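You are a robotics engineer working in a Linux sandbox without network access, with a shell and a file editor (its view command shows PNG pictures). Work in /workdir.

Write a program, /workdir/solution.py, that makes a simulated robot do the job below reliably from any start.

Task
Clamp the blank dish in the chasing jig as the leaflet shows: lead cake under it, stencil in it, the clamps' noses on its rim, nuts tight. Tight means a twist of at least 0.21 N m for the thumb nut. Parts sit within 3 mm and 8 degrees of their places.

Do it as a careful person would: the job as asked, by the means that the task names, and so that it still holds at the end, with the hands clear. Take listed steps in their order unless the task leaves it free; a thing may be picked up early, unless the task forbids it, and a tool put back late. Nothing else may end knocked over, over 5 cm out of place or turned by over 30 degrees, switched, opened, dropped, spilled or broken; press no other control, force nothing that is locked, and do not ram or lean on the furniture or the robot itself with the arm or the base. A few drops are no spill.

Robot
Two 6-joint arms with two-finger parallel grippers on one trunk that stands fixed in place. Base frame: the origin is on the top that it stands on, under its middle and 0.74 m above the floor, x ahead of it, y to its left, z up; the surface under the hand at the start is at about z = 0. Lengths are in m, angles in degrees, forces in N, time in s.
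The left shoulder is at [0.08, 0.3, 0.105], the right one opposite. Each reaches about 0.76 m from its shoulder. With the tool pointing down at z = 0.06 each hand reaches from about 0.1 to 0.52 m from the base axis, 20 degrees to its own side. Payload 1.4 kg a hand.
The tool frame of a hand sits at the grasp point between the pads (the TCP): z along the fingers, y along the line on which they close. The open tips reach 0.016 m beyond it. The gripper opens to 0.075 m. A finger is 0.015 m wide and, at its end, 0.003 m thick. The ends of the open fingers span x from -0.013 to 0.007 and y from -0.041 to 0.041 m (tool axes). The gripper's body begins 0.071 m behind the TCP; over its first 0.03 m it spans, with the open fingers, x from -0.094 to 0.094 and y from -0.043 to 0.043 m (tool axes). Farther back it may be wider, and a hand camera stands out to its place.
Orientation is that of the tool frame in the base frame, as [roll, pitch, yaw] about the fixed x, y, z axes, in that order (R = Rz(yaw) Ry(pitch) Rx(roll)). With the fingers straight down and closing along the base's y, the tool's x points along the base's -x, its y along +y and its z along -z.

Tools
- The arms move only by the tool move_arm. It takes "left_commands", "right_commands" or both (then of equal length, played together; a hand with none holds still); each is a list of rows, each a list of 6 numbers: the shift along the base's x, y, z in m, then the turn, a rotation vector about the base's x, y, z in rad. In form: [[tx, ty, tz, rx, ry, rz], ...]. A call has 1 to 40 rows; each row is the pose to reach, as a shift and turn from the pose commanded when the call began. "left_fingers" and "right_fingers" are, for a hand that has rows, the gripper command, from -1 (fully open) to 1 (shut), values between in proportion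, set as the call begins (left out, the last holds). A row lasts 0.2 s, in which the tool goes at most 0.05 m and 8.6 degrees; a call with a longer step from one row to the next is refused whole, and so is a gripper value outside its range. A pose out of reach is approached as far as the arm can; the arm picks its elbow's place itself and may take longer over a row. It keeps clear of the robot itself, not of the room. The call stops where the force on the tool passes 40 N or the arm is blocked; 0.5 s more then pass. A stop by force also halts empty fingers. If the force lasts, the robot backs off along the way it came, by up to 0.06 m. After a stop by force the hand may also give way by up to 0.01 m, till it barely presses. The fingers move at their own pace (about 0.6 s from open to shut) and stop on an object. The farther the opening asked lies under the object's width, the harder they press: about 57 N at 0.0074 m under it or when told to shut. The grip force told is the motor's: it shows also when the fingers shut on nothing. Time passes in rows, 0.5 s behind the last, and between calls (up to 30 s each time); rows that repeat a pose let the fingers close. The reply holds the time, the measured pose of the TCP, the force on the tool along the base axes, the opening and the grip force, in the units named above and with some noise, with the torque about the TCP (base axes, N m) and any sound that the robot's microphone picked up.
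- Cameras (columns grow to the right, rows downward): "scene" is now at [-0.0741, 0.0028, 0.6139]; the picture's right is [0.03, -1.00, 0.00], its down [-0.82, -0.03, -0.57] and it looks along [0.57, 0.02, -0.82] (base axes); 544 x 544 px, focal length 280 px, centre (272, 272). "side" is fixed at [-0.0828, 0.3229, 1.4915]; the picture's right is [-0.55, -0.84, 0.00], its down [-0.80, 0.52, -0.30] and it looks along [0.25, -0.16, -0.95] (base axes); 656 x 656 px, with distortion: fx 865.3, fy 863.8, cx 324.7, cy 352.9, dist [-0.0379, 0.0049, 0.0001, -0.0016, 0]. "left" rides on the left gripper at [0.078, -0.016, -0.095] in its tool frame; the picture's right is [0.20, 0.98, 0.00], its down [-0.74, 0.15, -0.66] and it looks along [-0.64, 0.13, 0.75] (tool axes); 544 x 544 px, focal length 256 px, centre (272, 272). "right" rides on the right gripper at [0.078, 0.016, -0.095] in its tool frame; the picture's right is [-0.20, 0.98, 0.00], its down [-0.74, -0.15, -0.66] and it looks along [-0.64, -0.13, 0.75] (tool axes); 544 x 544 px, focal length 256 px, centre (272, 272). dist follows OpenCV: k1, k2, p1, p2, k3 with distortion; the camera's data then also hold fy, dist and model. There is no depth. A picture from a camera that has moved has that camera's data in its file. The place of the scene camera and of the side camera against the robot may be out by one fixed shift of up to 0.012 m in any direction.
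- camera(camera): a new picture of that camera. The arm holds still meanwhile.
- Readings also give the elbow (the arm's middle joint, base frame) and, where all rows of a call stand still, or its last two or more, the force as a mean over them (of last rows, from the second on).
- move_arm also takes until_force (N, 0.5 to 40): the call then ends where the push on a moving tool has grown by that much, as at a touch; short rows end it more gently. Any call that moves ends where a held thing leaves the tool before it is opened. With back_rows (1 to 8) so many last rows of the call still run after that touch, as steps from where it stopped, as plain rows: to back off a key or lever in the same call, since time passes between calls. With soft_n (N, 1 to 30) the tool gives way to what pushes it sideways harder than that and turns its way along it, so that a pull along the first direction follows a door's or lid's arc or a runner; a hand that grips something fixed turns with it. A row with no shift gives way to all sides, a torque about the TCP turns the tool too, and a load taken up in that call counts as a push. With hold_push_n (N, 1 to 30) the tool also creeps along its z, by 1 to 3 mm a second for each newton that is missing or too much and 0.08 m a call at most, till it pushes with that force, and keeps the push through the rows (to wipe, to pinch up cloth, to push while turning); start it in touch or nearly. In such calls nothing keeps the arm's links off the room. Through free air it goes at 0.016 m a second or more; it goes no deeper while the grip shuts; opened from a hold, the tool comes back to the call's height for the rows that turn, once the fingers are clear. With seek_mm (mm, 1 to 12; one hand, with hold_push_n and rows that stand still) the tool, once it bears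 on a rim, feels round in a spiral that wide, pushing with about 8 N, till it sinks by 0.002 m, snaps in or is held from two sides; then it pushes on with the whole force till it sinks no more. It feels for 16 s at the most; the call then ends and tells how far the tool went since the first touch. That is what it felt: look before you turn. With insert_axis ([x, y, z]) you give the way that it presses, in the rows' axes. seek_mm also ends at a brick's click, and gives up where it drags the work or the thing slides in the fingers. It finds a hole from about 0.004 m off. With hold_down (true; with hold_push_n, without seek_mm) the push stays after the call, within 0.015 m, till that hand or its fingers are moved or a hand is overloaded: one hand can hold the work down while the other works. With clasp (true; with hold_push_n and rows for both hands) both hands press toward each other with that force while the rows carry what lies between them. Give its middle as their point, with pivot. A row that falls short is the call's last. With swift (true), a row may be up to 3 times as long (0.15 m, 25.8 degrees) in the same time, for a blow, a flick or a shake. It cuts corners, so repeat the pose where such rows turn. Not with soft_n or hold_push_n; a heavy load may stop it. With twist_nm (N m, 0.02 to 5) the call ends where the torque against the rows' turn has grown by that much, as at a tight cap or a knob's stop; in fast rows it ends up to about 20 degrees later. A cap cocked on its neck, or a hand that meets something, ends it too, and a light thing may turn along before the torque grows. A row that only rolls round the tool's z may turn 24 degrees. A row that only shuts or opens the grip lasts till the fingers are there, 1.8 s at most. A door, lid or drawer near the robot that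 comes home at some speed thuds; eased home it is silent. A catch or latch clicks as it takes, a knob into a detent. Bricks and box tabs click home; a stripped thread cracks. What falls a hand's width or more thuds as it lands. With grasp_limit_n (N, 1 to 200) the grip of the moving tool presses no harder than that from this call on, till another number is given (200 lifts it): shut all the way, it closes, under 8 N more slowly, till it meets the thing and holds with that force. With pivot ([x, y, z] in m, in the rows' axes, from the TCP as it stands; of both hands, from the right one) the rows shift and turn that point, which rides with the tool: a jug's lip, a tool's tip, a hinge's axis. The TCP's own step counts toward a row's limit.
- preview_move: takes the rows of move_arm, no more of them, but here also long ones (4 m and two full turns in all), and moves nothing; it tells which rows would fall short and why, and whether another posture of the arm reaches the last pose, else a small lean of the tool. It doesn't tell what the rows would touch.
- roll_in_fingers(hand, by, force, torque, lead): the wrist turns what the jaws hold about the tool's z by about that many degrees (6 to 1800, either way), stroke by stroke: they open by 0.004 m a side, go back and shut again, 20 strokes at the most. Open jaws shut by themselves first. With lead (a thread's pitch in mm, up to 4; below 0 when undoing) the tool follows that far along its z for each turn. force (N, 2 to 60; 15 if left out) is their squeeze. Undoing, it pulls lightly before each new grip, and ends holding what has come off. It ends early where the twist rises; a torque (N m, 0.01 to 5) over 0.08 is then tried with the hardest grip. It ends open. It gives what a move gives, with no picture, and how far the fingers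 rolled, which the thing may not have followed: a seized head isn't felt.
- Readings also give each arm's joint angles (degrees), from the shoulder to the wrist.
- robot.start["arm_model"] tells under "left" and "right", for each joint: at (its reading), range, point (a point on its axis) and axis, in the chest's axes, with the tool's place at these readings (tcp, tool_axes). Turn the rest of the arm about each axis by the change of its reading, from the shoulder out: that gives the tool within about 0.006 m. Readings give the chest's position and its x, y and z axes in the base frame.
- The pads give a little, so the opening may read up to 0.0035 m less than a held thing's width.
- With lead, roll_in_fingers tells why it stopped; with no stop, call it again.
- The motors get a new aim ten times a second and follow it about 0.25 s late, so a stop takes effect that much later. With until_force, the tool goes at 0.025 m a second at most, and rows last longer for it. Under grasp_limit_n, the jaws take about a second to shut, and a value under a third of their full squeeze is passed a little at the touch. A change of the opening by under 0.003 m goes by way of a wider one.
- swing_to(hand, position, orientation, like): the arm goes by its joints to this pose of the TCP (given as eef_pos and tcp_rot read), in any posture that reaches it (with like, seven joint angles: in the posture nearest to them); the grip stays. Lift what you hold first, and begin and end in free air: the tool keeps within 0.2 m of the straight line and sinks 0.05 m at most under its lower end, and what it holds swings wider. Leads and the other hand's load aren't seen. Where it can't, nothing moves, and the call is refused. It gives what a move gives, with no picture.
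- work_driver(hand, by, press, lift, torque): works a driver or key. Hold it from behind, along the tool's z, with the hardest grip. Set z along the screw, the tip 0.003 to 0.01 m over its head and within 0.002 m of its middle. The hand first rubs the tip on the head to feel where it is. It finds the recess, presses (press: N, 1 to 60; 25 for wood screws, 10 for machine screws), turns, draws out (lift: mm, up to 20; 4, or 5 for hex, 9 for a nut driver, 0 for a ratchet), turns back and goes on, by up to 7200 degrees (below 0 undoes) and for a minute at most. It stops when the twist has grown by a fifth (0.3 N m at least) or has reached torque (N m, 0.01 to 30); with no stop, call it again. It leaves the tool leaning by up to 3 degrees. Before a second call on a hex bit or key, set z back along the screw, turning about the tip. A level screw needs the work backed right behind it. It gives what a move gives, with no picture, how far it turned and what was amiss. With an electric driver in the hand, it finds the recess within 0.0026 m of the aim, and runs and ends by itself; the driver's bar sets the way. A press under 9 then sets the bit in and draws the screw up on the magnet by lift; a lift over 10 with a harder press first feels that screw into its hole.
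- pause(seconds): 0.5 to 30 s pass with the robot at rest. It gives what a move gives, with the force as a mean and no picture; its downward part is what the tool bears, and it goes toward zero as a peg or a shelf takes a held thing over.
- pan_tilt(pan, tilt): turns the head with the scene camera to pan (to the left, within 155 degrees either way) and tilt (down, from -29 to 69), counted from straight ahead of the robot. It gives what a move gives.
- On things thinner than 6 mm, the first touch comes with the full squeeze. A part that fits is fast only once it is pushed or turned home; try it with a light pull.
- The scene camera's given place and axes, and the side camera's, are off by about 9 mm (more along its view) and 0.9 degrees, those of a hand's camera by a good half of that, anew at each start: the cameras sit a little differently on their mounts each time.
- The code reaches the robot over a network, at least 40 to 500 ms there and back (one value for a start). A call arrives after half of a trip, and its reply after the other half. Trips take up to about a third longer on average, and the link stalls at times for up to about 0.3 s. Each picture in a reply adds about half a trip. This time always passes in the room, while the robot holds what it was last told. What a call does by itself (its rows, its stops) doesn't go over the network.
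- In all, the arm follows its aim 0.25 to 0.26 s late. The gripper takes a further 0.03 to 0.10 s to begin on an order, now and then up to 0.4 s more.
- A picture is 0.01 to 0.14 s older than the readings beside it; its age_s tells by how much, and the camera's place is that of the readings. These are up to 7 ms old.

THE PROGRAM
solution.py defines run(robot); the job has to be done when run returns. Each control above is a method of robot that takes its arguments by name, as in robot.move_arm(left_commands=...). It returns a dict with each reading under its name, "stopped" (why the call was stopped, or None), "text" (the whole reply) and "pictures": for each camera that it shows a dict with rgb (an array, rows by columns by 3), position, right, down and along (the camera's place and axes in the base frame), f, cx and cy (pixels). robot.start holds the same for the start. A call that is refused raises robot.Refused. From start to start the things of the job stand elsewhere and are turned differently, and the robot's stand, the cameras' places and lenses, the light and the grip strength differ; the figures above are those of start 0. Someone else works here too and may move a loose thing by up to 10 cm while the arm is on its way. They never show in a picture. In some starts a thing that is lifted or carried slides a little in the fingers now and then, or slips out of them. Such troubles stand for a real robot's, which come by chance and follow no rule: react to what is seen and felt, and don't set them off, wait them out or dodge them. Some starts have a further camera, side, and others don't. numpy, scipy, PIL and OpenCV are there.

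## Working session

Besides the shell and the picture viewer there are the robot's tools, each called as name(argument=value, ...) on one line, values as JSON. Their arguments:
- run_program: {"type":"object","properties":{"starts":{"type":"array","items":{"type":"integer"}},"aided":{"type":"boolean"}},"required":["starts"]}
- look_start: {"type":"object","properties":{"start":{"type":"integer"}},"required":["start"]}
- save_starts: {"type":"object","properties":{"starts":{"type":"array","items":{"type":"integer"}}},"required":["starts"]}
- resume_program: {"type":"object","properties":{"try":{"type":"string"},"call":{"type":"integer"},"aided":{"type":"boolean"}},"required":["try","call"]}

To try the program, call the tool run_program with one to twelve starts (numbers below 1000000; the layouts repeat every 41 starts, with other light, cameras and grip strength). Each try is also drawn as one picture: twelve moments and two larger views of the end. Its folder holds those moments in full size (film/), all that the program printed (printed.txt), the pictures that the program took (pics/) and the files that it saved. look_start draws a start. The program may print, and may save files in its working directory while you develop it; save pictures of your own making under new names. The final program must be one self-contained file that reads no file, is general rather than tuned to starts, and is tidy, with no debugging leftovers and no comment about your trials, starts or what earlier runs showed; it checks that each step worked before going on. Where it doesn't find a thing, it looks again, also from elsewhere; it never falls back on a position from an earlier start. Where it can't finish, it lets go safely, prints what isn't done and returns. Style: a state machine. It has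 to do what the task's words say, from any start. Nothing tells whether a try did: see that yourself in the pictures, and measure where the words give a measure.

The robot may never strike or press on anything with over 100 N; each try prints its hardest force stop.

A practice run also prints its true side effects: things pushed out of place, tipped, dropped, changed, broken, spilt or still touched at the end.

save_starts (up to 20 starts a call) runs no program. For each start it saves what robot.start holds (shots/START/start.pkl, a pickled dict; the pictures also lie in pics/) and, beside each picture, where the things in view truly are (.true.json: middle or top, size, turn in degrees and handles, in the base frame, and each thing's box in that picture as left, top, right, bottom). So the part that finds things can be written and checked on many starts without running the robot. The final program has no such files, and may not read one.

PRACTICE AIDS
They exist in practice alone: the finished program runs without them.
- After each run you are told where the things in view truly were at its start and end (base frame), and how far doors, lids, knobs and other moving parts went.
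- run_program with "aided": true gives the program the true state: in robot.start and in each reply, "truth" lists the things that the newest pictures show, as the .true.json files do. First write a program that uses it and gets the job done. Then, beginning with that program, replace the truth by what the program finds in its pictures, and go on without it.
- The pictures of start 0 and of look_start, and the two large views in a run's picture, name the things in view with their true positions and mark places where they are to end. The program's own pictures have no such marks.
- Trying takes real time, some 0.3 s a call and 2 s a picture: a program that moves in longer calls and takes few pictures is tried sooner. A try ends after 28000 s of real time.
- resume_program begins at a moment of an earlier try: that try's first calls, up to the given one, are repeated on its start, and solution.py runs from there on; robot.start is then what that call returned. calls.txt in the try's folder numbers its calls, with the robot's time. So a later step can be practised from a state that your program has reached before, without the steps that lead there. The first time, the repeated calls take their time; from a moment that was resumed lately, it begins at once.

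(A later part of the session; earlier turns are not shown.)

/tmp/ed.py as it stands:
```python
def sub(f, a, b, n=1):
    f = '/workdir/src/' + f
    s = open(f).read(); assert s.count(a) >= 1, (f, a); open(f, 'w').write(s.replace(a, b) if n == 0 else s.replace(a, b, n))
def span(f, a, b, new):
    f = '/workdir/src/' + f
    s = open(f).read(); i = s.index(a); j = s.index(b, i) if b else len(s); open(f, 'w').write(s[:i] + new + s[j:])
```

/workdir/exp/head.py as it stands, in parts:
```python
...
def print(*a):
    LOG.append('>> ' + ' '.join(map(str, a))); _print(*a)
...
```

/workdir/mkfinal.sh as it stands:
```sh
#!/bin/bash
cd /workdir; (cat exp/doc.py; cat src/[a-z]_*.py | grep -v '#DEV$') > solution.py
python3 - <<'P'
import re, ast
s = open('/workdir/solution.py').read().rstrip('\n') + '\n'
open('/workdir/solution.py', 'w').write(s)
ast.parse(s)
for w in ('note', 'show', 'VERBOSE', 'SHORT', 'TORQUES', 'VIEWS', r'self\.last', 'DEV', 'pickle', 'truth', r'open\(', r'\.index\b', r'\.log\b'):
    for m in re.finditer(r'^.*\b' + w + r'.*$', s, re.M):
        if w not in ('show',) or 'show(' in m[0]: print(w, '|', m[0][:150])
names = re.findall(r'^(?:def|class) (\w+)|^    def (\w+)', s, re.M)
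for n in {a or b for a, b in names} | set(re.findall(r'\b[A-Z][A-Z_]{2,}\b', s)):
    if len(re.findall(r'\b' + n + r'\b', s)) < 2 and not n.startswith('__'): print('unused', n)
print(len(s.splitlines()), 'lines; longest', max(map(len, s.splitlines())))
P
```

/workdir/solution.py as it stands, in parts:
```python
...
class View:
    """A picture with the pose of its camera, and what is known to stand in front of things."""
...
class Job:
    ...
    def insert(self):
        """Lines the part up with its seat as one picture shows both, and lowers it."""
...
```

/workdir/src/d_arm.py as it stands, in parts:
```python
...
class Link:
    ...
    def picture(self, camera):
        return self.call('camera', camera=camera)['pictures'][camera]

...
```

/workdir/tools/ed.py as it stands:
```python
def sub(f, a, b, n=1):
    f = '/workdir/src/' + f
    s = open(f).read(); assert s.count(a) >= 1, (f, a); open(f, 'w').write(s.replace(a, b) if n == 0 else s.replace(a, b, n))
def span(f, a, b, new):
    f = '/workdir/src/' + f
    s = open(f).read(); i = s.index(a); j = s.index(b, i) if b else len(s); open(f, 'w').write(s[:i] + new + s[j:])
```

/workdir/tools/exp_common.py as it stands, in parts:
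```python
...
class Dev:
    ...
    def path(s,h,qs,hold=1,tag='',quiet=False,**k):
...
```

```bash
cd /workdir; sed -n 1020,1450p solution.py
```

```text
    """The picture laid on a level plane, as tones against those of the table around."""
    pixels = view.project(CELLS + height * UP)
    known = view.clear(pixels) & within
    red, green, blue = np.moveaxis(np.log(np.maximum(view.sample(pixels), 0) + 4), 2, 0)
    tones = []
    for tone in (blue - (red + green) / 2, red - green, (red + green + blue) / 3):
        tone = np.where(known, tone - np.median(tone[known] if known.any() else tone), 0)
        coarse = np.clip(tone[::4, ::4] * 100 + 128, 0, 255).astype(np.uint8)
        usual = cv2.resize(cv2.medianBlur(coarse, 41), tone.shape[::-1]) / 100 - 1.28
        tones.append(tone - usual)
    return Tones(*tones, known)


def ramp(value, low, high):
    return np.clip((value - low) / (high - low), 0, 1)


def disc_sum(image, radius):
    disc = cv2.getStructuringElement(cv2.MORPH_ELLIPSE, (2 * round(radius / GRID) + 1,) * 2).astype(np.float32)
    return cv2.filter2D(image.astype(np.float32), -1, disc, borderType=cv2.BORDER_CONSTANT), disc.sum()


def patches(like, known, radius, gap, least, rim=12 * MM, most=8):
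    """Places where a disc of that radius has the wanted colour and its surroundings have not."""
    (inner, area), (seen, _) = disc_sum(like * known, radius), disc_sum(known, radius)
    sums = [disc_sum(image, radius + gap + rim)[0] - disc_sum(image, radius + gap)[0] for image in (like * known, known)]
    score = inner / np.maximum(seen, 0.6 * area) - sums[0] / np.maximum(sums[1], 1)
    peaks = (score == ndimage.maximum_filter(score, round(2 * (radius + gap) / GRID))) & (score > least) & (sums[1] > 10)
    return [(GRID_X[i], GRID_Y[j]) for i, j in sorted(zip(*np.nonzero(peaks)), key=lambda p: -score[p])[:most]]


def find_jig(view):
    """The jig is a dark bluish disc."""
    tones = overhead(view, PLATE_TOP)
    like = ramp(tones.blue, 0.1, 0.24) * ramp(-tones.light, 0.1, 0.35)
    spread = (20 * MM, 20 * MM, 4 * MM, 0.5 * DEG, 0.5 * DEG, 6 * DEG)
    return best_of(view.search(JIG, [flat(*place, turn * DEG) for turn in range(-80, 40, 6)], 12, spread, 1, 6)
                   for place in patches(like, tones.known, PLATE_RADIUS, 0, 0.15, most=3))


def find_leaflet(view, jig):
    """The leaflet stands behind the jig and faces it."""
    poses = [jig @ flat(x, y, turn * DEG) for x in (0.23, 0.29, 0.35) for y in (-0.12, -0.04, 0.04, 0.12)
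             for turn in range(-24, 25, 4)]
    return view.search(LEAFLET, poses, 18, (50 * MM, 50 * MM, 5 * MM, 0.7 * DEG, 0.7 * DEG, 6 * DEG), 1, 12)


def steepness(camera, place):
    """The sine of the angle at which a camera looks down on a place."""
    return unit(camera[..., :3, 3] - place)[..., 2]


def spread_of(kind, side, height, tilt, turn):
    return side, side, height, tilt, tilt, turn if kind == 'clamp' else 1e-4


def on_bench(jig, points):
    x, y, _ = np.moveaxis(apply(inv(jig), points), -1, 0)
    return (np.abs(x) < 0.38) & (y > -0.71) & (y < 0.54)


def likeness(kind, tones):
    """How well each cell has the colour of that kind of part."""
    blue, red, light, known = tones
    if kind in ('dish', 'nut'):
        return ramp(-blue, 0.2, 0.45) * (red < 0.42)
    if kind == 'stencil':
        return ramp(red, 0.25, 0.5)
    if kind == 'cake':
        return ramp(blue, 0.08, 0.18) * (light > -0.5)
    return np.maximum(ramp(blue, 0.03, 0.1), ramp(np.abs(light), 0.12, 0.3) * (blue > -0.1)) * (light > -0.6)


def coloured(like, kind, pose):
    """The share of a part at that pose that has its colour."""
    inside = np.linalg.norm(CELLS[..., :2] - pose[:2, 3], axis=2) < 0.8 * LOOKS[kind][0]
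    return like[inside].sum() / max(inside.sum(), 1)


def judged(view, shape, fit, lie='level'):
    """A fit with how clearly the picture shows it, and with how the part lies: level, tipped or leaning."""
    score = 0.3 * fit.quality + 0.7 * view.agreement(shape, fit.pose) if fit.share > 0.4 else 0.0
    return Sighting(score - 0.12 * (lie == 'leaning'), fit, lie)


def clearest(sightings):
    return max(sightings, key=lambda sighting: sighting.score, default=Sighting(0.0, NO_FIT, 'level'))


def find_level(view, kind, pose, reach, rise):
    """The sightings of a part that lies level near the pose; of a clamp, one for each way round."""
    shape, spread = SHAPES[kind], spread_of(kind, reach, rise, 0.7 * DEG, 15 * DEG)
    heights = (0, -1.5 * rise, 1.5 * rise) if RADII[kind] > 50 * MM else (0,)

    def around(middle, turns, distance):
        poses = [raised(flat(*middle[:2, 3], yaw_of(middle) + turn * DEG), pose[2, 3] + height)
                 for turn in turns for height in heights]
        return view.search(shape, poses, view.span(middle, distance), spread, keep=8)

    fits = [around(pose, range(0, 360, 10) if kind == 'clamp' else [0], reach)]
    if kind == 'clamp' and fits[0].count:
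        fits += [around(fits[0].pose, range(end - 8, end + 9, 4), 14 * MM) for end in (0, 180)]
    found = [judged(view, shape, fit) for fit in fits]
    if kind == 'nut' and fits[0].quality < 0.55 and steepness(view.pose, pose[:3, 3]) > 0.95:
        found.append(judged(view, NUT_TOP, view.search(NUT_TOP, [pose], view.span(pose, reach), spread)))
    return found


def find_tipped(view, kind, place, reach, floor=0.0):
    """The sighting of a part that lies on its side, if one has its outline and its colour."""
    if kind not in TIPPED:
        return []
    poses = [flat(*place, turn * DEG, floor) for turn in range(0, 360 if kind == 'clamp' else 180, 10)]
    spread = (reach, reach, 1 * MM, 0.7 * DEG, 0.7 * DEG, 15 * DEG)
    fit = view.search(TIPPED[kind], poses, view.span(poses[0], reach), spread, keep=8)
    sighting = judged(view, TIPPED[kind], fit, 'tipped')
    if sighting.score < SURE:
        return []
    tones = overhead(view, floor + LOOKS[kind][2])
    return [sighting] if coloured(likeness(kind, tones) * tones.known, kind, fit.pose) > 0.25 else []


def floors_near(blocks, place, reach):
    """The heights of the bench and of the blocks' tops around a place."""
    heights = np.arange(0, 70) * MM
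    spots = np.r_[place, 0] + rz(np.arange(0, 360, 20) * DEG)[:, None, :, 0] * np.linspace(0, reach, 5)[:, None]
    floors = ((gaps(blocks, spots[..., None, :] + heights[:, None] * UP) < 0.5 * MM) * heights).max(-1)
    floors, counts = np.unique(floors, return_counts=True)
    return floors[counts > 3]


def borne(blocks, shape, pose):
    """Whether a part at that pose lies flat on the bench or touches a block, without sinking into either."""
    points = apply(pose, shape.rows[:, :3])
    gap, lies_flat = gaps(blocks, points).min(), pose[2, 3] < 4 * MM and pose[2, 2] > 0.995
    return min(gap, points[:, 2].min()) > -4 * MM and (gap < 4 * MM or lies_flat)


def stray_colour(view, kind, jig, floor):
    """How well each cell has the colour of a part at that floor, and not that of the jig or the stencil."""
    tones = overhead(view, floor + LOOKS[kind][2])
    cool = tones.blue - tones.red
    plate = cool[tones.known & (np.abs(np.linalg.norm(CELLS - jig[:3, 3], axis=2) - 0.8 * PLATE_RADIUS) < 15 * MM)]
    other = (cool > np.median(plate) - 0.13 if len(plate) else False) | (tones.red > 0.42) & (kind != 'stencil')
    return likeness(kind, tones) * ~other * tones.known, tones.known


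def find_fallen(view, kind, jig, blocks, place, reach):
    """The sightings of a part that may lie on one of the blocks or lean against it."""
    floors, found = floors_near(blocks, place, reach + RADII[kind]), []
    turns = rz(np.arange(0, 360, 10 if kind == 'clamp' else 45) * DEG)
    tilts = np.array([frame(RADII[kind] * abs(np.sin(a)) * UP, ry(a)) for a in np.array([-27, -11, 11, 27]) * DEG])
    for floor in floors:
        pose = flat(*place, 0, floor)
        found += find_level(view, kind, pose, reach, 1 * MM) + find_tipped(view, kind, place, reach, floor)
        if floor < floors.max():
            fit = view.search(SHAPES[kind], np.vstack(pose @ frame(axes=turns)[:, None] @ tilts), view.span(pose, reach),
                              spread_of(kind, reach, 3 * MM, 6 * DEG, 15 * DEG), keep=12)
            found.append(judged(view, SHAPES[kind], fit, 'leaning'))
    return [Sighting(score, fit, lie) for score, fit, lie in found
            if score > 0.5 and borne(blocks, (TIPPED if lie == 'tipped' else SHAPES)[kind], fit.pose)
            and coloured(stray_colour(view, kind, jig, fit.pose[2, 3])[0], kind, fit.pose) > 0.35]


def find_parts(view, jig, upset):
    """The parts that a picture shows on the bench, as pairs of kind and sighting; upset kinds may be tipped."""
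    eye, found = view.pose[:3, 3], []
    within = on_bench(jig, CELLS) & (np.linalg.norm((CELLS - eye)[..., :2], axis=2) < 2.4 * eye[2])
    for kind, (radius, gap, height) in LOOKS.items():
        tones = overhead(view, height, within)
        like = likeness(kind, tones) * tones.known
        places = patches(like, tones.known, radius, gap, 0.2)
        if kind == 'clamp':
            places = patches(-tones.light, tones.known & (tones.blue > -0.2), 3 * MM, 3 * MM, 0.15, 3 * MM, 5) + places
        for place in places:
            if not view.clear(view.project(np.array([*place, height]))):
                continue
            poses = [flat(*place, turn * DEG) for turn in range(0, 360, 15 if kind == 'clamp' else 360)]
            fit = view.search(SHAPES[kind], poses, view.span(poses[0], 6 * MM + 0.25 * radius),
                              spread_of(kind, 15 * MM, 1 * MM, 0.5 * DEG, 15 * DEG))
            tipped = find_tipped(view, kind, place, 15 * MM) if kind in upset else []
            best = clearest([judged(view, SHAPES[kind], fit)] + tipped)
            least = 0.61 - 0.14 * ramp(view.span(poses[0], radius), 8, 24)
            if best.score > least and coloured(like, kind, best.fit.pose) > 0.25:
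                found.append((kind, best))
                view = view.without([outline_of(block) for block in part_blocks(kind, best.fit.pose)])
    return found

# ---------------------------------------------------------------- planning

Seat = namedtuple('Seat', 'kind pose')
Grip = namedtuple('Grip', 'tool width opening cost')
Plan = namedtuple('Plan', 'cost arm grip tool spot')
NO_PLAN = Plan(np.inf, None, None, None, None)
Stroke = namedtuple('Stroke', 'arm grip turns')

STUDS = [flat(0, 0, turn * DEG) @ flat(STUD_CIRCLE, 0, np.pi) for turn in (0, 120, 240)]
SEATS = [Seat(kind, frame(height * MM * UP)) for kind, height in (('cake', 16), ('dish', 25.5), ('stencil', 34))] \
    + [Seat(kind, raised(stud, height * MM)) for kind, height in (('clamp', 56), ('nut', 76)) for stud in STUDS]
TURNS = frame(axes=rz(np.arange(0, 360, 15) * DEG))
PAD = np.array([-2.0, 0.0, 8.0]) * MM
HOVER = 55 * MM
RELAY_COST, DRAG_COST = 6.0, 22.0
STROKE_STEP = 7.5 * DEG

# Where a part is gripped, in mm and degrees: y, the fingertips' height, the heading and the roll
# of the jaws, the part's width there, the opening and an extra cost.
GRIP_SITES = {'cake': [(0, 5.5, 0, 0, 55, 73, 0)],
              'dish': [(66.5 * side, 13, 0, -9 * side, 4.5, 28, 0) for side in (1, -1)],
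              'stencil': [(0, 20, 0, 0, 20.5, 42, 0)],
              'clamp': [(0, 3, heading, 0, 19.5, 35, 0) for heading in (0, 180)]
              + [(0, 3, heading, 0, 50.5, 68, 3) for heading in (-90, 90)],
              'nut': [(0, 3.5, 0, 0, 26.3, 43, 0)]}


def grip_at(site, lean, spin=0):
    y, height, heading, roll, width, opening, cost = site
    axes = rx(roll * DEG) @ downward(heading * DEG, lean * DEG) @ rz(spin * DEG)
    lowest = min(((finger_sections(0, side)[0] - PAD) @ axes[2]).min() for side in (1, -1))
    tool = frame((0, y * MM, height * MM - lowest), axes) @ frame(-PAD)
    return Grip(tool, width * MM, opening * MM, cost + (lean / 20) ** 2)


LEANS = (-40, -30, -20, -10, 0, 10, 20, 28, 35, 42, 48, 54)
GRIPS = {kind: [grip_at(site, lean) for site in sites for lean in LEANS] for kind, sites in GRIP_SITES.items()}
# Where shut fingertips press on a part to drag it, in mm: ahead of its middle, and how high.
DRAG_SITES = {'cake': (10, 14), 'dish': (30, 8), 'stencil': (46, 2), 'clamp': (0, 12), 'nut': (0, 15)}
# How they lean for that, and how the hand is spun about them: on its side it reaches farther.
PRESS_ANGLES = [(lean, 0) for lean in (-30, -15, 0, 15, 30)] + list(itertools.product((30, 42, 54), (-80, 80)))
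# Of a part on its side, in mm: how high the fingertips begin to push it, and how high it stands.
TOPPLE_HEIGHTS = {'clamp': (7, 20), 'nut': (13, 28)}


def resting(pose):
    """A part's pose as it was seen, with the height put right if it lies flat on the bench."""
    return raised(pose, -pose[2, 3]) if pose[2, 3] < 11 * MM and pose[2, 2] > 0.99999 else pose


def alike(kind, pose):
    """The poses in which a part lies as it does at the given one."""
    return pose[..., None, :, :] @ (TURNS[:1] if kind == 'clamp' else TURNS)


def backed(tool, height):
    """The tool lifted off its work, and drawn back a little where it reaches far over the table."""
    along = tool[..., :3, 2] * [1, 1, 0]
    slanted = (np.linalg.norm(along, axis=-1) > 0.4) & (tool[..., 2, 3] < 45 * MM)
    return shifted(tool, height * (UP - 0.6 * along * slanted[..., None]))


def posture_cost(q):
    margins = np.maximum(np.minimum(q - LOWEST, HIGHEST - q), 3 * DEG)
    cost = ((3 * DEG / (margins - 2 * DEG)) ** 2).sum(-1) + (q[..., 4] / DEG / 50) ** 2 + (q[..., 5] / DEG / 130) ** 2
    return np.where(usable(q), cost + (12 * DEG / margins[..., 2]) ** 2, np.inf)


def holding_costs(arm, grips, poses, blocks=None):
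    """What it costs to hold a part at each pose with each grip; without blocks, by reach alone."""
    costs = []
    for grip in grips:
        tools = poses @ grip.tool
        low, high = arm.joints_for(tools), arm.joints_for(backed(tools, HOVER))
        cost = (posture_cost(low) + posture_cost(high)) / 2 + grip.cost
        able = np.isfinite(cost)
        if blocks is not None and able.any():
            space = Space(arm, blocks, grip.opening)
            gap, height, body = np.minimum(space.clearance(low[able]), space.clearance(high[able]) - 3 * MM)
            cramp = (7 * MM / np.maximum(gap, 1e-6)) ** 2 + (np.maximum(30 * MM - body, 0) / (7 * MM)) ** 2
            cost[able] += np.where((gap > 1.5 * MM) & (height > 0.5 * MM) & (body > 0), cramp, np.inf)
        costs.append(cost)
    return np.array(costs)


def travel_costs(arm, tools):
    return 0.3 * np.linalg.norm(arm.joints_for(backed(tools, HOVER)) - arm.joints, axis=-1)


def relay_spots(world, part):
    """Free places on the bench around the jig."""
    local = np.array(list(itertools.product(np.arange(-0.28, 0.26, 0.035), np.arange(-0.47, 0.48, 0.035), [0.0])))
    places = apply(world.jig, local)
    return frame(places[gaps(world.blocks(but=part), places + 8 * MM * UP) > RADII[part.kind] + 25 * MM])


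def plan_move(world, part, goal):
    """The cheapest way to take a part to its goal, straight or by putting it down and gripping anew."""
    kind, poses, picks, puts = part.kind, alike(part.kind, resting(part.pose)), {}, {}
    blocks = {arm: world.blocks(but=part, mover=arm) for arm in world.arms}
    for arm in world.arms:
        costs = holding_costs(arm, GRIPS[kind], poses, blocks[arm])
        finals = holding_costs(arm, GRIPS[kind], alike(kind, goal), blocks[arm]).min(1)
        for index, (grip, cost, final) in enumerate(zip(GRIPS[kind], costs, finals)):
            tools = poses @ grip.tool
            cost = cost + travel_costs(arm, tools)
            cost += sum(2.0 for tried in part.failures if tried.arm is arm and tried.grip is grip)
            if np.isfinite(cost.min()):
                picks[arm, index] = Plan(cost.min(), arm, grip, tools[cost.argmin()], None)
            if np.isfinite(final) and (kind != 'clamp' or grip.width < 30 * MM):
                puts[arm, index] = final + (np.linalg.norm(grip.tool[:2, 2]) / 0.42) ** 4
    plans = [picks[key]._replace(cost=picks[key].cost + puts[key]) for key in picks if key in puts]
    best = min(plans, key=lambda plan: plan.cost, default=NO_PLAN)
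    relay_cost = RELAY_COST * (1 + part.relays)
    if not picks or not puts or best.cost < relay_cost + min(p.cost for p in picks.values()) + min(puts.values()):
        return best

    def relay_costs(spots, checked):
        """For each spot and turn, the cost of coming by it, and for each pick that of getting there."""
        turned = spots[:, None] @ TURNS
        stay = {(arm, index): holding_costs(arm, [GRIPS[kind][index]], turned, blocks[arm] if checked else None)[0]
                for arm, index in {**picks, **puts}}
        first = np.array([picks[key].cost + stay[key] for key in picks])
        second = np.min([puts[key] + stay[key] for key in puts], 0)
        detour = sum(np.linalg.norm(spots[:, :2, 3] - end[:2, 3], axis=1) for end in (part.pose, goal))
        second = second if kind == 'clamp' else second.min(1, keepdims=True)
        return first.min(0) + second + relay_cost + 2 * detour[:, None], first

    spots = relay_spots(world, part)
    hopes = relay_costs(spots, False)[0].min(1)
    for tried, index in enumerate(np.argsort(hopes)):
        if hopes[index] + 0.2 * tried >= best.cost:
            break
        (totals,), first = relay_costs(spots[index:index + 1], True)
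        turn = totals.argmin()
        if totals[turn] < best.cost:
            pick = list(picks.values())[first[:, 0, turn].argmin()]
            best = pick._replace(cost=totals[turn], spot=spots[index] @ TURNS[turn])
    return best


def presses_at(height):
    """Ways to set the shut fingertips at a height, and where they point for each way and turn."""
    presses = [grip_at((0, height, 0, 0, 0, 0, 0), *angles) for angles in PRESS_ANGLES]
    return presses, np.array([(TURNS @ press.tool)[:, :3, 2] for press in presses])


def plan_drag(world, part):
    """The cheapest way to drag a part that cannot be gripped to where it can, with the fingers trailing."""
    best, pose, (ahead, height) = NO_PLAN, resting(part.pose), DRAG_SITES[part.kind]
    presses, pointing = presses_at(height)
    blocks = {arm: world.blocks(but=part, mover=arm) for arm in world.arms}
    for way, length in itertools.product(TURNS[::2, :3, 0], (50 * MM, 90 * MM)):
        start, spot = frame(pose[:3, 3] + ahead * MM * way), shifted(pose, length * way)
        track = np.linspace(pose[:3, 3], spot[:3, 3], 6) + 8 * MM * UP
        room = gaps(world.blocks(but=part), track) - RADII[part.kind]
        if room.min() < min(room[0], 10 * MM) - 1 * MM or not on_bench(world.jig, spot[:3, 3] + 60 * MM * way):
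            continue
        later = DRAG_COST + 4 * len(part.failures) + min(
            holding_costs(arm, GRIPS[part.kind], alike(part.kind, spot), blocks[arm]).min() for arm in world.arms)
        for arm in world.arms if later < best.cost else ():
            costs = sum(holding_costs(arm, presses, end @ TURNS, blocks[arm]) for end in (start, shifted(start, length * way)))
            costs = np.where(pointing @ way < 0.1, later + costs, np.inf)
            index, turn = np.unravel_index(costs.argmin(), costs.shape)
            if costs.min() < best.cost:
                best = Plan(costs.min(), arm, presses[index], start @ TURNS[turn] @ presses[index].tool, spot)
    return best


def plan_topple(world, part):
    """The cheapest way to push over a part that lies on its side, with the shut fingertips leading."""
    best, pose, (height, top) = NO_PLAN, resting(part.pose), TOPPLE_HEIGHTS[part.kind]
    pushes, pointing = presses_at(height)
    sides = np.array([-1, 1]) / MM
    body = slab(pose, sides * RADII[part.kind], sides * HEIGHTS[part.kind] / 2, (0, top))
    for arm, side in itertools.product(world.arms, (1, -1)):
        blocks, way = world.blocks(but=part, mover=arm), side * pose[:3, 1]
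        start, spot = shifted(pose, -19 * MM * way) @ TURNS, shifted(pose, 16 * MM * way)
        costs = holding_costs(arm, pushes, start, blocks + [body]) \
            + holding_costs(arm, pushes, shifted(start, topple_stroke(way)), blocks)
        tools = np.array([start @ push.tool for push in pushes])
        costs += np.where(side * pointing[..., 1] > -0.1, 5 * travel_costs(arm, tools), np.inf)
        costs += 20 * ramp(-gaps(blocks, spot[:3, 3] + 8 * MM * UP), -25 * MM, -10 * MM)
        costs += sum(3.0 for tried in part.failures if tried.arm is arm and tried.spot is not None
                     and apart(tried.spot, spot) < 10 * MM)
        index, turn = np.unravel_index(costs.argmin(), costs.shape)
        if costs.min() < best.cost:
            best = Plan(costs.min(), arm, pushes[index], tools[index, turn], spot)
    return best


def topple_stroke(way):
    """The fingertips rise as they push, so that their friction helps the part over."""
    return 32 * MM * way + 11 * MM * UP


def nearest_spot(world, arm, part, grip):
    """A free spot close by on which the arm can put down what it holds."""
    spots, blocks = relay_spots(world, part), world.blocks(part, arm)
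    hopes = holding_costs(arm, [grip], spots[:, None] @ TURNS)[0].min(1) + [20 * apart(arm.pose, spot) for spot in spots]
    spots = spots[np.argsort(hopes)[:30]]
    costs = holding_costs(arm, [grip], spots[:, None] @ TURNS, blocks)[0] + [[20 * apart(arm.pose, spot)] for spot in spots]
    if not np.isfinite(costs.min()):
        raise Trouble(f'there is no place to put the {part.kind} down')
    index, turn = np.unravel_index(costs.argmin(), costs.shape)
    return spots[index] @ TURNS[turn]


def plan_stroke(world, nut, place):
    """The arm, the grip and the headings, in clockwise order, that turn a nut best."""
    turns, options = np.arange(2 * np.pi, -2 * np.pi, -STROKE_STEP), []
    poses = frame(place, rz(turns))
    for arm in world.arms:
        blocks = world.blocks(but=nut, mover=arm)
        for lean in range(-30, 36, 5):
            grip = grip_at((0, 0, 0, 0, 26.3, 44, 0), lean)
            q = arm.joints_for(poses @ grip.tool)
            able = usable(q, 5 * DEG) & usable(arm.joints_for(raised(poses @ grip.tool, 28 * MM)), 1 * DEG) \
                & (q[:, 2] > 30 * DEG)
            able[able] = (Space(arm, blocks, grip.opening).clearance(q[able]).T > [4.5 * MM, 0, 15 * MM]).all(1)
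            for (run,) in ndimage.find_objects(ndimage.label(able)[0]):
                spare = max(run.stop - run.start - 28, 0) // 2
                run = slice(run.start + spare, run.stop - spare)
                options.append((3 * (run.stop - run.start) - abs(lean), Stroke(arm, grip, turns[run])))
    options = [option for option in options if len(option[1].turns) > 4]
    if not options:
        raise Trouble('no arm can turn the nut')
    return max(options, key=lambda option: option[0])[1]


def viewpoints(space, target, near, far, count=2500):
    """Free joints from which the hand's camera has the target in the open part of its picture."""
    arm, (x, y, _) = space.arm, target - base_of(space.arm.name)
    heading, lean, roll = RANDOM.uniform([-100, -30, -20], [100, 45, 20], (count, 3)).T * DEG
    axes = downward(np.arctan2(y, x) + heading, lean) @ rx(roll)
    sight = unit(RANDOM.uniform([-0.2, -0.5, 1], [0.2, -0.25, 1], (count, 3))) * RANDOM.uniform(near, far, (count, 1))
    q = arm.joints_for(frame(target - np.einsum('nij,nj->ni', axes, apply(arm.mount, sight)), axes))
    q = q[usable(q, 6 * DEG) & (q[:, 2] > 35 * DEG)][:300]
    return q[space.room(q) > 30 * MM]


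# ---------------------------------------------------------------- what is known
```

```bash
cd /workdir; grep -n -A5 "def scene" src/d_arm.py; tail -c 200 src/g_find.py | cat -A | tail -4; for f in src/*.py; do echo $f $(tail -n 3 $f | cat -A | tr '\n' '|' | cut -c1-30,200-); done
```

```text
121:    def scene(self, pan, tilt):
122-        self.call('pan_tilt', pan=float(np.clip(pan / DEG, -150, 150)), tilt=float(np.clip(tilt / DEG, 0, 68)))
123-        view = View(self.picture('scene'))
124-        view.index = len(self.log) - 1  #DEV
125-        VIEWS.append(dict(index=view.index, name='scene', pose=view.pose, t=self.readings['t']))  #DEV
126-        return view
                found.append((kind, best))$
                view = view.without([outline_of(block) for block in part_blocks(kind, best.fit.pose)])$
    return found$
$
src/a_geometry.py return rz(yaw) @ ry(np.pi
src/b_shapes.py
src/c_vision.py return np.array([strength
src/d_arm.py self.mount, se
src/e_calib.py return np.concatenate(
src/f_space.py raise Trouble(f'the {s
src/g_find.py view = view.wi
src/h_plan.py return q[space.room(q) > 3
src/i_world.py if better and self
src/j_job.py dump(job) #DEV$| r
```

```bash
cd /workdir; python3 - <<'P'
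import sys
sys.path.insert(0,'tools')
from ed import *
sub('d_arm.py', """        view = View(self.picture('scene'))
        view.index = len(self.log) - 1  #DEV
        VIEWS.append(dict(index=view.index, name='scene', pose=view.pose, t=self.readings['t']))  #DEV
        return view
""", """        view = View(self.picture('scene'))  #DEV
        view.index = len(self.log) - 1  #DEV
        VIEWS.append(dict(index=view.index, name='scene', pose=view.pose, t=self.readings['t']))  #DEV
        return view  #DEV
        return View(self.picture('scene'))
""")
import glob
for f in sorted(glob.glob('src/[a-i]_*.py')):
    s = open(f).read().rstrip('\n') + '\n\n\n'
    open(f, 'w').write(s)
P
./mkfinal.sh; python3 - <<'P'
import re
s=open('/workdir/solution.py').read()
print([m.start() for m in re.finditer(r'\n\n\n\n', s)])
for m in re.finditer(r'(\n*)# -----.*', s): print(len(m[1]), m[0].strip()[-30:])
for m in re.finditer(r'^.*(?<!-)# (?!---).*$', s, re.M): print(m[0][:160])
print(s[-300:])
P
export OMP_NUM_THREADS=1; python3 -c "import solution"; cp solution.py old/final_a.py; cp -r src old/src_ctx11a; md5sum solution.py
```

```text
\.log\b |     red, green, blue = np.moveaxis(np.log(np.maximum(view.sample(pixels), 0) + 4), 2, 0)
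unused BORDER_REPLICATE
unused TCP
unused INTER_CUBIC
unused BORDER_CONSTANT
2163 lines; longest 127
[]
3 --------------------- geometry
3 ----------------------- shapes
3 --------------------- pictures
3 ------------------------- arms
3 ------------------ calibration
3 -------------------- obstacles
3 --------------- finding things
3 --------------------- planning
3 ---------------- what is known
3 ---------------------- the job
0 ----------------------- states
0 ----------------------- moving
0 --------- looking and planning
# Cross-sections of a finger in mm: tool z, its two x and its two distances from the jaw.
# Seen from straight above, a nut shows mostly its gleaming top.
# What of each part hides other things: the dish is hollow.
    # Per arm: the joints' offsets and the base's shift. For both: the tilt of the bases, which give to the arms' weight.
# A part's patch of colour: its radius, the gap to the bench around it, and its height.
# Where a part is gripped, in mm and degrees: y, the fingertips' height, the heading and the roll
# of the jaws, the part's width there, the opening and an extra cost.
# Where shut fingertips press on a part to drag it, in mm: ahead of its middle, and how high.
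# How they lean for that, and how the hand is spun about them: on its side it reaches farther.
# Of a part on its side, in mm: how high the fingertips begin to push it, and how high it stands.
# Only a large part shows how far away it is, and so how high it lies.
# How far above its seat a part has to be in line with it, and how far from its seat it may end.
# Where to feel for a stud that was missed: along the line of sight, and across it.
:2])),
                        np.array(spread_of(part.kind, *spread)), 0.6)
        pose = max(fit.pose @ TURNS[::12] if part.kind == 'clamp' else [fit.pose], key=partial(view.agreement, shape))
        return inv(jig @ seat) @ pose, fit.quality


def run(robot):
    job = Job(robot)
    job.run()

166938e41506619fae19242c7247bdd4  solution.py
```

run_program(starts=[31,32,33,34,35,36,37,38,39,40], aided=false)

```text
start 31: the program ran to its end; ended at 1738 s after 671 calls; force stops 0; side effects: none; picture: runs/031_start31/film.png
truly, at the start (base frame, m): lead cake middle [0.48, 0.523, 0.007], turned -15.0 degrees; blank dish middle [0.199, 0.501, 0.016], turned -134.0 degrees; scale stencil middle [0.418, 0.675, 0.018], turned -60.0 degrees; strap clamp middle [0.365, 0.004, 0.006], turned 0.0 degrees; strap clamp middle [0.369, -0.2, 0.006], turned 148.0 degrees; strap clamp middle [0.228, 0.083, 0.006], turned -94.0 degrees; thumb nut middle [0.396, 0.063, 0.008], turned 73.0 degrees; thumb nut middle [0.287, -0.072, 0.008], turned 96.0 degrees; thumb nut middle [0.185, -0.08, 0.008], turned -57.0 degrees; jig leaflet middle [0.603, 0.216, 0.133], turned -83.0 degrees
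truly, at the end (base frame, m): lead cake middle [0.335, 0.23, 0.023], turned -59.0 degrees; blank dish middle [0.335, 0.231, 0.04], turned -163.0 degrees; scale stencil middle [0.336, 0.23, 0.052], turned -120.0 degrees; strap clamp middle [0.422, 0.23, 0.062], turned 1.0 degrees; strap clamp middle [0.29, 0.153, 0.062], turned -121.0 degrees; strap clamp middle [0.29, 0.307, 0.062], turned 120.0 degrees; thumb nut middle [0.291, 0.154, 0.076], turned 31.0 degrees; thumb nut middle [0.291, 0.306, 0.076], turned 118.0 degrees; thumb nut middle [0.423, 0.23, 0.076], turned 1.0 degrees
The dish is clamped in the jig.

start 32: the program ran to its end; ended at 1898 s after 815 calls; force stops 0; side effects: none; picture: runs/031_start32/film.png
truly, at the start (base frame, m): lead cake middle [0.314, 0.433, 0.007], turned 105.0 degrees; blank dish middle [0.182, 0.139, 0.016], turned -75.0 degrees; scale stencil middle [0.457, 0.255, 0.018], turned -178.0 degrees; strap clamp middle [0.183, -0.2, 0.006], turned -33.0 degrees; strap clamp middle [0.353, -0.267, 0.006], turned 160.0 degrees; strap clamp middle [0.512, -0.445, 0.006], turned 73.0 degrees; thumb nut middle [0.44, -0.172, 0.008], turned -166.0 degrees; thumb nut middle [0.467, -0.364, 0.008], turned 67.0 degrees; thumb nut middle [0.386, -0.208, 0.008], turned -82.0 degrees; jig leaflet middle [0.594, -0.101, 0.133], turned -86.0 degrees
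truly, at the end (base frame, m): lead cake middle [0.335, -0.07, 0.023], turned 31.0 degrees; blank dish middle [0.335, -0.072, 0.04], turned -25.0 degrees; scale stencil middle [0.334, -0.072, 0.052], turned 140.0 degrees; strap clamp middle [0.29, 0.006, 0.062], turned 120.0 degrees; strap clamp middle [0.423, -0.07, 0.062], turned 0.0 degrees; strap clamp middle [0.29, -0.148, 0.062], turned -120.0 degrees; thumb nut middle [0.423, -0.07, 0.076], turned -1.0 degrees; thumb nut middle [0.291, -0.146, 0.076], turned 18.0 degrees; thumb nut middle [0.291, 0.006, 0.076], turned -158.0 degrees
grasp: the left arm stopped: stopped in row 12 (left hand): the held thing left the tool; the commanded pose is now the measured one
The cake has slipped out.
carry: the left arm stopped: stopped in row 8 (left hand): the held thing left the tool; the commanded pose is now the measured one
The dish has slipped out.
grasp: the left arm stopped: stopped in row 11 (left hand): the held thing left the tool; the commanded pose is now the measured one
The stencil has slipped out.
grasp: the right arm stopped: out of reach
carry: the right arm stopped: stopped in row 12 (right hand): the held thing left the tool; the commanded pose is now the measured one
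The nut has slipped out.
grasp: the right arm stopped: stopped in row 11 (right hand): the held thing left the tool; the commanded pose is now the measured one
The nut has slipped out.
The dish is clamped in the jig.

start 33: the program ran to its end; ended at 1660 s after 689 calls; force stops 0; side effects: none; picture: runs/031_start33/film.png
truly, at the start (base frame, m): lead cake middle [0.434, 0.09, 0.007], turned 113.0 degrees; blank dish middle [0.166, 0.123, 0.016], turned 77.0 degrees; scale stencil middle [0.311, 0.297, 0.018], turned 15.0 degrees; strap clamp middle [0.421, -0.505, 0.006], turned 59.0 degrees; strap clamp middle [0.248, -0.352, 0.006], turned 133.0 degrees; strap clamp middle [0.454, -0.374, 0.006], turned 8.0 degrees; thumb nut middle [0.352, -0.324, 0.008], turned -136.0 degrees; thumb nut middle [0.266, -0.254, 0.008], turned -60.0 degrees; thumb nut middle [0.423, -0.214, 0.008], turned -10.0 degrees; jig leaflet middle [0.632, -0.023, 0.133], turned -100.0 degrees
truly, at the end (base frame, m): lead cake middle [0.335, -0.07, 0.023], turned 83.0 degrees; blank dish middle [0.336, -0.069, 0.04], turned 142.0 degrees; scale stencil middle [0.336, -0.069, 0.052], turned 59.0 degrees; strap clamp middle [0.29, -0.147, 0.062], turned -120.0 degrees; strap clamp middle [0.291, 0.006, 0.062], turned 120.0 degrees; strap clamp middle [0.423, -0.07, 0.062], turned 0.0 degrees; thumb nut middle [0.291, -0.146, 0.076], turned -122.0 degrees; thumb nut middle [0.291, 0.006, 0.076], turned -39.0 degrees; thumb nut middle [0.423, -0.07, 0.076], turned -39.0 degrees
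The dish is clamped in the jig.

start 34: the program ran to its end; ended at 1881 s after 759 calls; force stops 0; side effects: none; picture: runs/031_start34/film.png
truly, at the start (base frame, m): lead cake middle [0.365, 0.369, 0.007], turned 31.0 degrees; blank dish middle [0.044, 0.519, 0.016], turned 2.0 degrees; scale stencil middle [0.296, 0.548, 0.018], turned -101.0 degrees; strap clamp middle [0.247, -0.035, 0.006], turned -34.0 degrees; strap clamp middle [0.386, -0.171, 0.006], turned 93.0 degrees; strap clamp middle [0.224, -0.212, 0.006], turned -41.0 degrees; thumb nut middle [0.321, -0.099, 0.008], turned -99.0 degrees; thumb nut middle [0.395, -0.265, 0.008], turned 71.0 degrees; thumb nut middle [0.357, -0.025, 0.008], turned -115.0 degrees; jig leaflet middle [0.559, 0.145, 0.133], turned -92.0 degrees
truly, at the end (base frame, m): lead cake middle [0.285, 0.18, 0.023], turned -13.0 degrees; blank dish middle [0.285, 0.18, 0.04], turned -150.0 degrees; scale stencil middle [0.285, 0.179, 0.052], turned -161.0 degrees; strap clamp middle [0.24, 0.257, 0.062], turned 120.0 degrees; strap clamp middle [0.373, 0.18, 0.062], turned 0.0 degrees; strap clamp middle [0.24, 0.103, 0.062], turned -121.0 degrees; thumb nut middle [0.241, 0.256, 0.076], turned -73.0 degrees; thumb nut middle [0.241, 0.104, 0.076], turned -123.0 degrees; thumb nut middle [0.373, 0.18, 0.076], turned -145.0 degrees
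The dish is clamped in the jig.

start 35: the program ran to its end; ended at 1597 s after 680 calls; force stops 0; side effects: none; picture: runs/031_start35/film.png
truly, at the start (base frame, m): lead cake middle [0.151, 0.635, 0.007], turned 157.0 degrees; blank dish middle [0.21, 0.428, 0.016], turned -39.0 degrees; scale stencil middle [0.434, 0.646, 0.018], turned -69.0 degrees; strap clamp middle [0.205, 0.111, 0.006], turned -111.0 degrees; strap clamp middle [0.262, 0.028, 0.006], turned 36.0 degrees; strap clamp middle [0.454, 0.089, 0.006], turned -162.0 degrees; thumb nut middle [0.363, 0.052, 0.008], turned 90.0 degrees; thumb nut middle [0.256, -0.085, 0.008], turned 49.0 degrees; thumb nut middle [0.458, 0.032, 0.008], turned -92.0 degrees; jig leaflet middle [0.613, 0.206, 0.133], turned -95.0 degrees
truly, at the end (base frame, m): lead cake middle [0.334, 0.23, 0.023], turned 66.0 degrees; blank dish middle [0.335, 0.23, 0.04], turned -85.0 degrees; scale stencil middle [0.336, 0.23, 0.052], turned -129.0 degrees; strap clamp middle [0.29, 0.307, 0.062], turned 120.0 degrees; strap clamp middle [0.423, 0.23, 0.062], turned 1.0 degrees; strap clamp middle [0.29, 0.153, 0.062], turned -120.0 degrees; thumb nut middle [0.291, 0.154, 0.076], turned 53.0 degrees; thumb nut middle [0.291, 0.306, 0.076], turned 78.0 degrees; thumb nut middle [0.423, 0.23, 0.076], turned -103.0 degrees
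The dish is clamped in the jig.

start 36: the program ran to its end; ended at 1644 s after 715 calls; force stops 0; side effects: none; picture: runs/031_start36/film.png
truly, at the start (base frame, m): lead cake middle [0.539, 0.798, 0.007], turned 72.0 degrees; blank dish middle [0.133, 0.529, 0.016], turned 94.0 degrees; scale stencil middle [0.307, 0.609, 0.018], turned -119.0 degrees; strap clamp middle [0.384, 0.145, 0.006], turned -157.0 degrees; strap clamp middle [0.268, 0.145, 0.006], turned 150.0 degrees; strap clamp middle [0.349, -0.034, 0.006], turned -65.0 degrees; thumb nut middle [0.153, -0.046, 0.008], turned -118.0 degrees; thumb nut middle [0.447, 0.224, 0.008], turned -82.0 degrees; thumb nut middle [0.164, 0.233, 0.008], turned 113.0 degrees; jig leaflet middle [0.641, 0.352, 0.133], turned -93.0 degrees
truly, at the end (base frame, m): lead cake middle [0.334, 0.33, 0.023], turned 50.0 degrees; blank dish middle [0.335, 0.331, 0.04], turned 61.0 degrees; scale stencil middle [0.335, 0.33, 0.052], turned -167.0 degrees; strap clamp middle [0.422, 0.33, 0.062], turned 1.0 degrees; strap clamp middle [0.291, 0.407, 0.062], turned 119.0 degrees; strap clamp middle [0.29, 0.254, 0.062], turned -120.0 degrees; thumb nut middle [0.423, 0.33, 0.076], turned -57.0 degrees; thumb nut middle [0.291, 0.254, 0.076], turned -102.0 degrees; thumb nut middle [0.291, 0.406, 0.076], turned 43.0 degrees
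The dish is clamped in the jig.

start 37: the program ran to its end; ended at 1711 s after 698 calls; force stops 0; side effects: none; picture: runs/031_start37/film.png
truly, at the start (base frame, m): lead cake middle [0.233, 0.294, 0.007], turned -17.0 degrees; blank dish middle [0.384, 0.351, 0.016], turned -97.0 degrees; scale stencil middle [0.508, 0.601, 0.018], turned 50.0 degrees; strap clamp middle [0.151, 0.049, 0.006], turned -13.0 degrees; strap clamp middle [0.397, -0.242, 0.006], turned 101.0 degrees; strap clamp middle [0.327, -0.055, 0.006], turned -49.0 degrees; thumb nut middle [0.267, -0.111, 0.008], turned -31.0 degrees; thumb nut middle [0.37, -0.131, 0.008], turned 154.0 degrees; thumb nut middle [0.228, 0.001, 0.008], turned -95.0 degrees; jig leaflet middle [0.62, 0.133, 0.133], turned -94.0 degrees
truly, at the end (base frame, m): lead cake middle [0.335, 0.13, 0.023], turned -77.0 degrees; blank dish middle [0.335, 0.129, 0.04], turned -143.0 degrees; scale stencil middle [0.336, 0.129, 0.052], turned -11.0 degrees; strap clamp middle [0.29, 0.207, 0.062], turned 120.0 degrees; strap clamp middle [0.29, 0.053, 0.062], turned -120.0 degrees; strap clamp middle [0.422, 0.13, 0.062], turned 0.0 degrees; thumb nut middle [0.423, 0.13, 0.076], turned -33.0 degrees; thumb nut middle [0.291, 0.206, 0.076], turned 152.0 degrees; thumb nut middle [0.291, 0.054, 0.076], turned -159.0 degrees
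The dish is clamped in the jig.

start 38: the program ran to its end; ended at 2090 s after 984 calls; force stops 0; side effects: none; picture: runs/031_start38/film.png
truly, at the start (base frame, m): lead cake middle [0.346, 0.139, 0.007], turned 1.0 degrees; blank dish middle [0.207, 0.119, 0.016], turned -9.0 degrees; scale stencil middle [0.334, 0.302, 0.018], turned -179.0 degrees; strap clamp middle [0.283, -0.385, 0.006], turned 13.0 degrees; strap clamp middle [0.471, -0.14, 0.006], turned -133.0 degrees; strap clamp middle [0.374, -0.284, 0.006], turned 163.0 degrees; thumb nut middle [0.414, 0.092, 0.008], turned 74.0 degrees; thumb nut middle [0.14, -0.211, 0.008], turned 111.0 degrees; jig leaflet middle [0.628, -0.067, 0.133], turned -85.0 degrees
truly, at the end (base frame, m): lead cake middle [0.335, -0.069, 0.023], turned -29.0 degrees; blank dish middle [0.335, -0.071, 0.041], turned -54.0 degrees; scale stencil middle [0.335, -0.07, 0.052], turned -104.0 degrees; strap clamp middle [0.423, -0.07, 0.062], turned 1.0 degrees; strap clamp middle [0.29, -0.148, 0.062], turned -120.0 degrees; strap clamp middle [0.29, 0.007, 0.062], turned 121.0 degrees; thumb nut middle [0.423, -0.07, 0.076], turned 27.0 degrees; thumb nut middle [0.143, -0.125, 0.008], turned -101.0 degrees; thumb nut middle [0.291, 0.006, 0.076], turned 23.0 degrees
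grasp: the right arm stopped: out of reach
grasp: the right arm stopped: out of reach
approach: the right arm stopped: stopped in row 19 (right hand): the arm was blocked (arm near the robot's body); the commanded pose is now the measured one
approach: the right arm stopped: out of reach
grasp: the right arm stopped: out of reach
grasp: the right arm stopped: out of reach
tighten: the fingers did not close on the nut
tighten: the fingers did not close on the nut
tighten: the fingers did not close on the nut
tighten: the fingers did not close on the nut
tighten: the fingers did not close on the nut
tighten: the fingers did not close on the nut
tighten: the fingers did not close on the nut
tighten: the fingers did not close on the nut
tighten: the fingers did not close on the nut
tighten: the fingers did not close on the nut
tighten: the fingers did not close on the nut
tighten: the fingers did not close on the nut
tighten: the fingers did not close on the nut
tighten: the fingers did not close on the nut
tighten: the fingers did not close on the nut
tighten: the fingers did not close on the nut
tighten: the fingers did not close on the nut
tighten: the fingers did not close on the nut
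tighten: the fingers did not close on the nut
tighten: the fingers did not close on the nut
tighten: the fingers did not close on the nut
tighten: the fingers did not close on the nut
tighten: the fingers did not close on the nut
tighten: the fingers did not close on the nut
tighten: the fingers did not close on the nut
tighten: the fingers did not close on the nut
tighten: the fingers did not close on the nut
tighten: the fingers did not close on the nut
tighten: the fingers did not close on the nut
tighten: the fingers did not close on the nut
tighten: the fingers did not close on the nut
tighten: the fingers did not close on the nut
tighten: the fingers did not close on the nut
tighten: the fingers did not close on the nut
tighten: the fingers did not close on the nut
tighten: the fingers did not close on the nut
tighten: the fingers did not close on the nut
tighten: the fingers did not close on the nut
tighten: the fingers did not close on the nut
tighten: the fingers did not close on the nut
Not done: a nut is not tight.

start 39: the program ran to its end; ended at 1761 s after 740 calls; force stops 0; side effects: none; picture: runs/031_start39/film.png
truly, at the start (base frame, m): lead cake middle [0.179, 0.161, 0.007], turned -174.0 degrees; blank dish middle [0.252, 0.394, 0.016], turned -24.0 degrees; scale stencil middle [0.503, 0.454, 0.018], turned -31.0 degrees; strap clamp middle [0.285, -0.228, 0.006], turned 72.0 degrees; strap clamp middle [0.35, -0.286, 0.006], turned 47.0 degrees; strap clamp middle [0.296, -0.14, 0.006], turned 0.0 degrees; thumb nut middle [0.156, -0.204, 0.008], turned 8.0 degrees; thumb nut middle [0.369, -0.133, 0.008], turned 56.0 degrees; thumb nut middle [0.44, -0.226, 0.008], turned -97.0 degrees; jig leaflet middle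 [0.602, 0.089, 0.133], turned -82.0 degrees
truly, at the end (base frame, m): lead cake middle [0.335, 0.031, 0.023], turned 156.0 degrees; blank dish middle [0.335, 0.03, 0.04], turned -131.0 degrees; scale stencil middle [0.335, 0.03, 0.052], turned -91.0 degrees; strap clamp middle [0.291, -0.047, 0.062], turned -121.0 degrees; strap clamp middle [0.424, 0.029, 0.062], turned 4.0 degrees; strap clamp middle [0.291, 0.106, 0.062], turned 120.0 degrees; thumb nut middle [0.291, 0.106, 0.076], turned 163.0 degrees; thumb nut middle [0.291, -0.046, 0.076], turned -18.0 degrees; thumb nut middle [0.423, 0.03, 0.076], turned -93.0 degrees
The dish is clamped in the jig.

start 40: the program ran to its end; ended at 1311 s after 506 calls; force stops 0; side effects: none; picture: runs/031_start40/film.png
truly, at the start (base frame, m): lead cake middle [0.511, 0.229, 0.007], turned -131.0 degrees; blank dish middle [0.264, 0.219, 0.016], turned -170.0 degrees; scale stencil middle [0.399, 0.386, 0.018], turned 175.0 degrees; strap clamp middle [0.418, -0.362, 0.006], turned -138.0 degrees; strap clamp middle [0.313, -0.437, 0.006], turned -104.0 degrees; strap clamp middle [0.26, -0.296, 0.006], turned 104.0 degrees; thumb nut middle [0.461, -0.421, 0.008], turned 162.0 degrees; thumb nut middle [0.122, -0.37, 0.008], turned 158.0 degrees; thumb nut middle [0.361, -0.25, 0.008], turned 49.0 degrees; jig leaflet middle [0.584, -0.115, 0.133], turned -92.0 degrees
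truly, at the end (base frame, m): lead cake middle [0.334, -0.07, 0.023], turned -151.0 degrees; blank dish middle [0.336, -0.071, 0.04], turned 112.0 degrees; scale stencil middle [0.336, -0.07, 0.052], turned 115.0 degrees; strap clamp middle [0.29, -0.147, 0.062], turned -120.0 degrees; strap clamp middle [0.424, -0.07, 0.062], turned -1.0 degrees; strap clamp middle [0.29, 0.007, 0.062], turned 120.0 degrees; thumb nut middle [0.291, 0.006, 0.083], turned -139.0 degrees; thumb nut middle [0.122, -0.37, 0.008], turned 158.0 degrees; thumb nut middle [0.423, -0.07, 0.083], turned 62.0 degrees
grasp: the cake is not where it was
grasp: the clamp is not held as it was
The clamp has slipped out.
grasp: the clamp is not held as it was
The clamp has slipped out.
approach: the right arm stopped: out of reach
approach: the right arm stopped: out of reach
approach: the right arm stopped: out of reach
approach: the right arm stopped: out of reach
approach: the right arm stopped: out of reach
approach: the right arm stopped: out of reach
approach: the right arm stopped: out of reach
approach: the right arm stopped: out of reach
No nut was found that can be picked up.
Not done: a nut is not in its place; a nut is not tight; a nut is not tight.
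```

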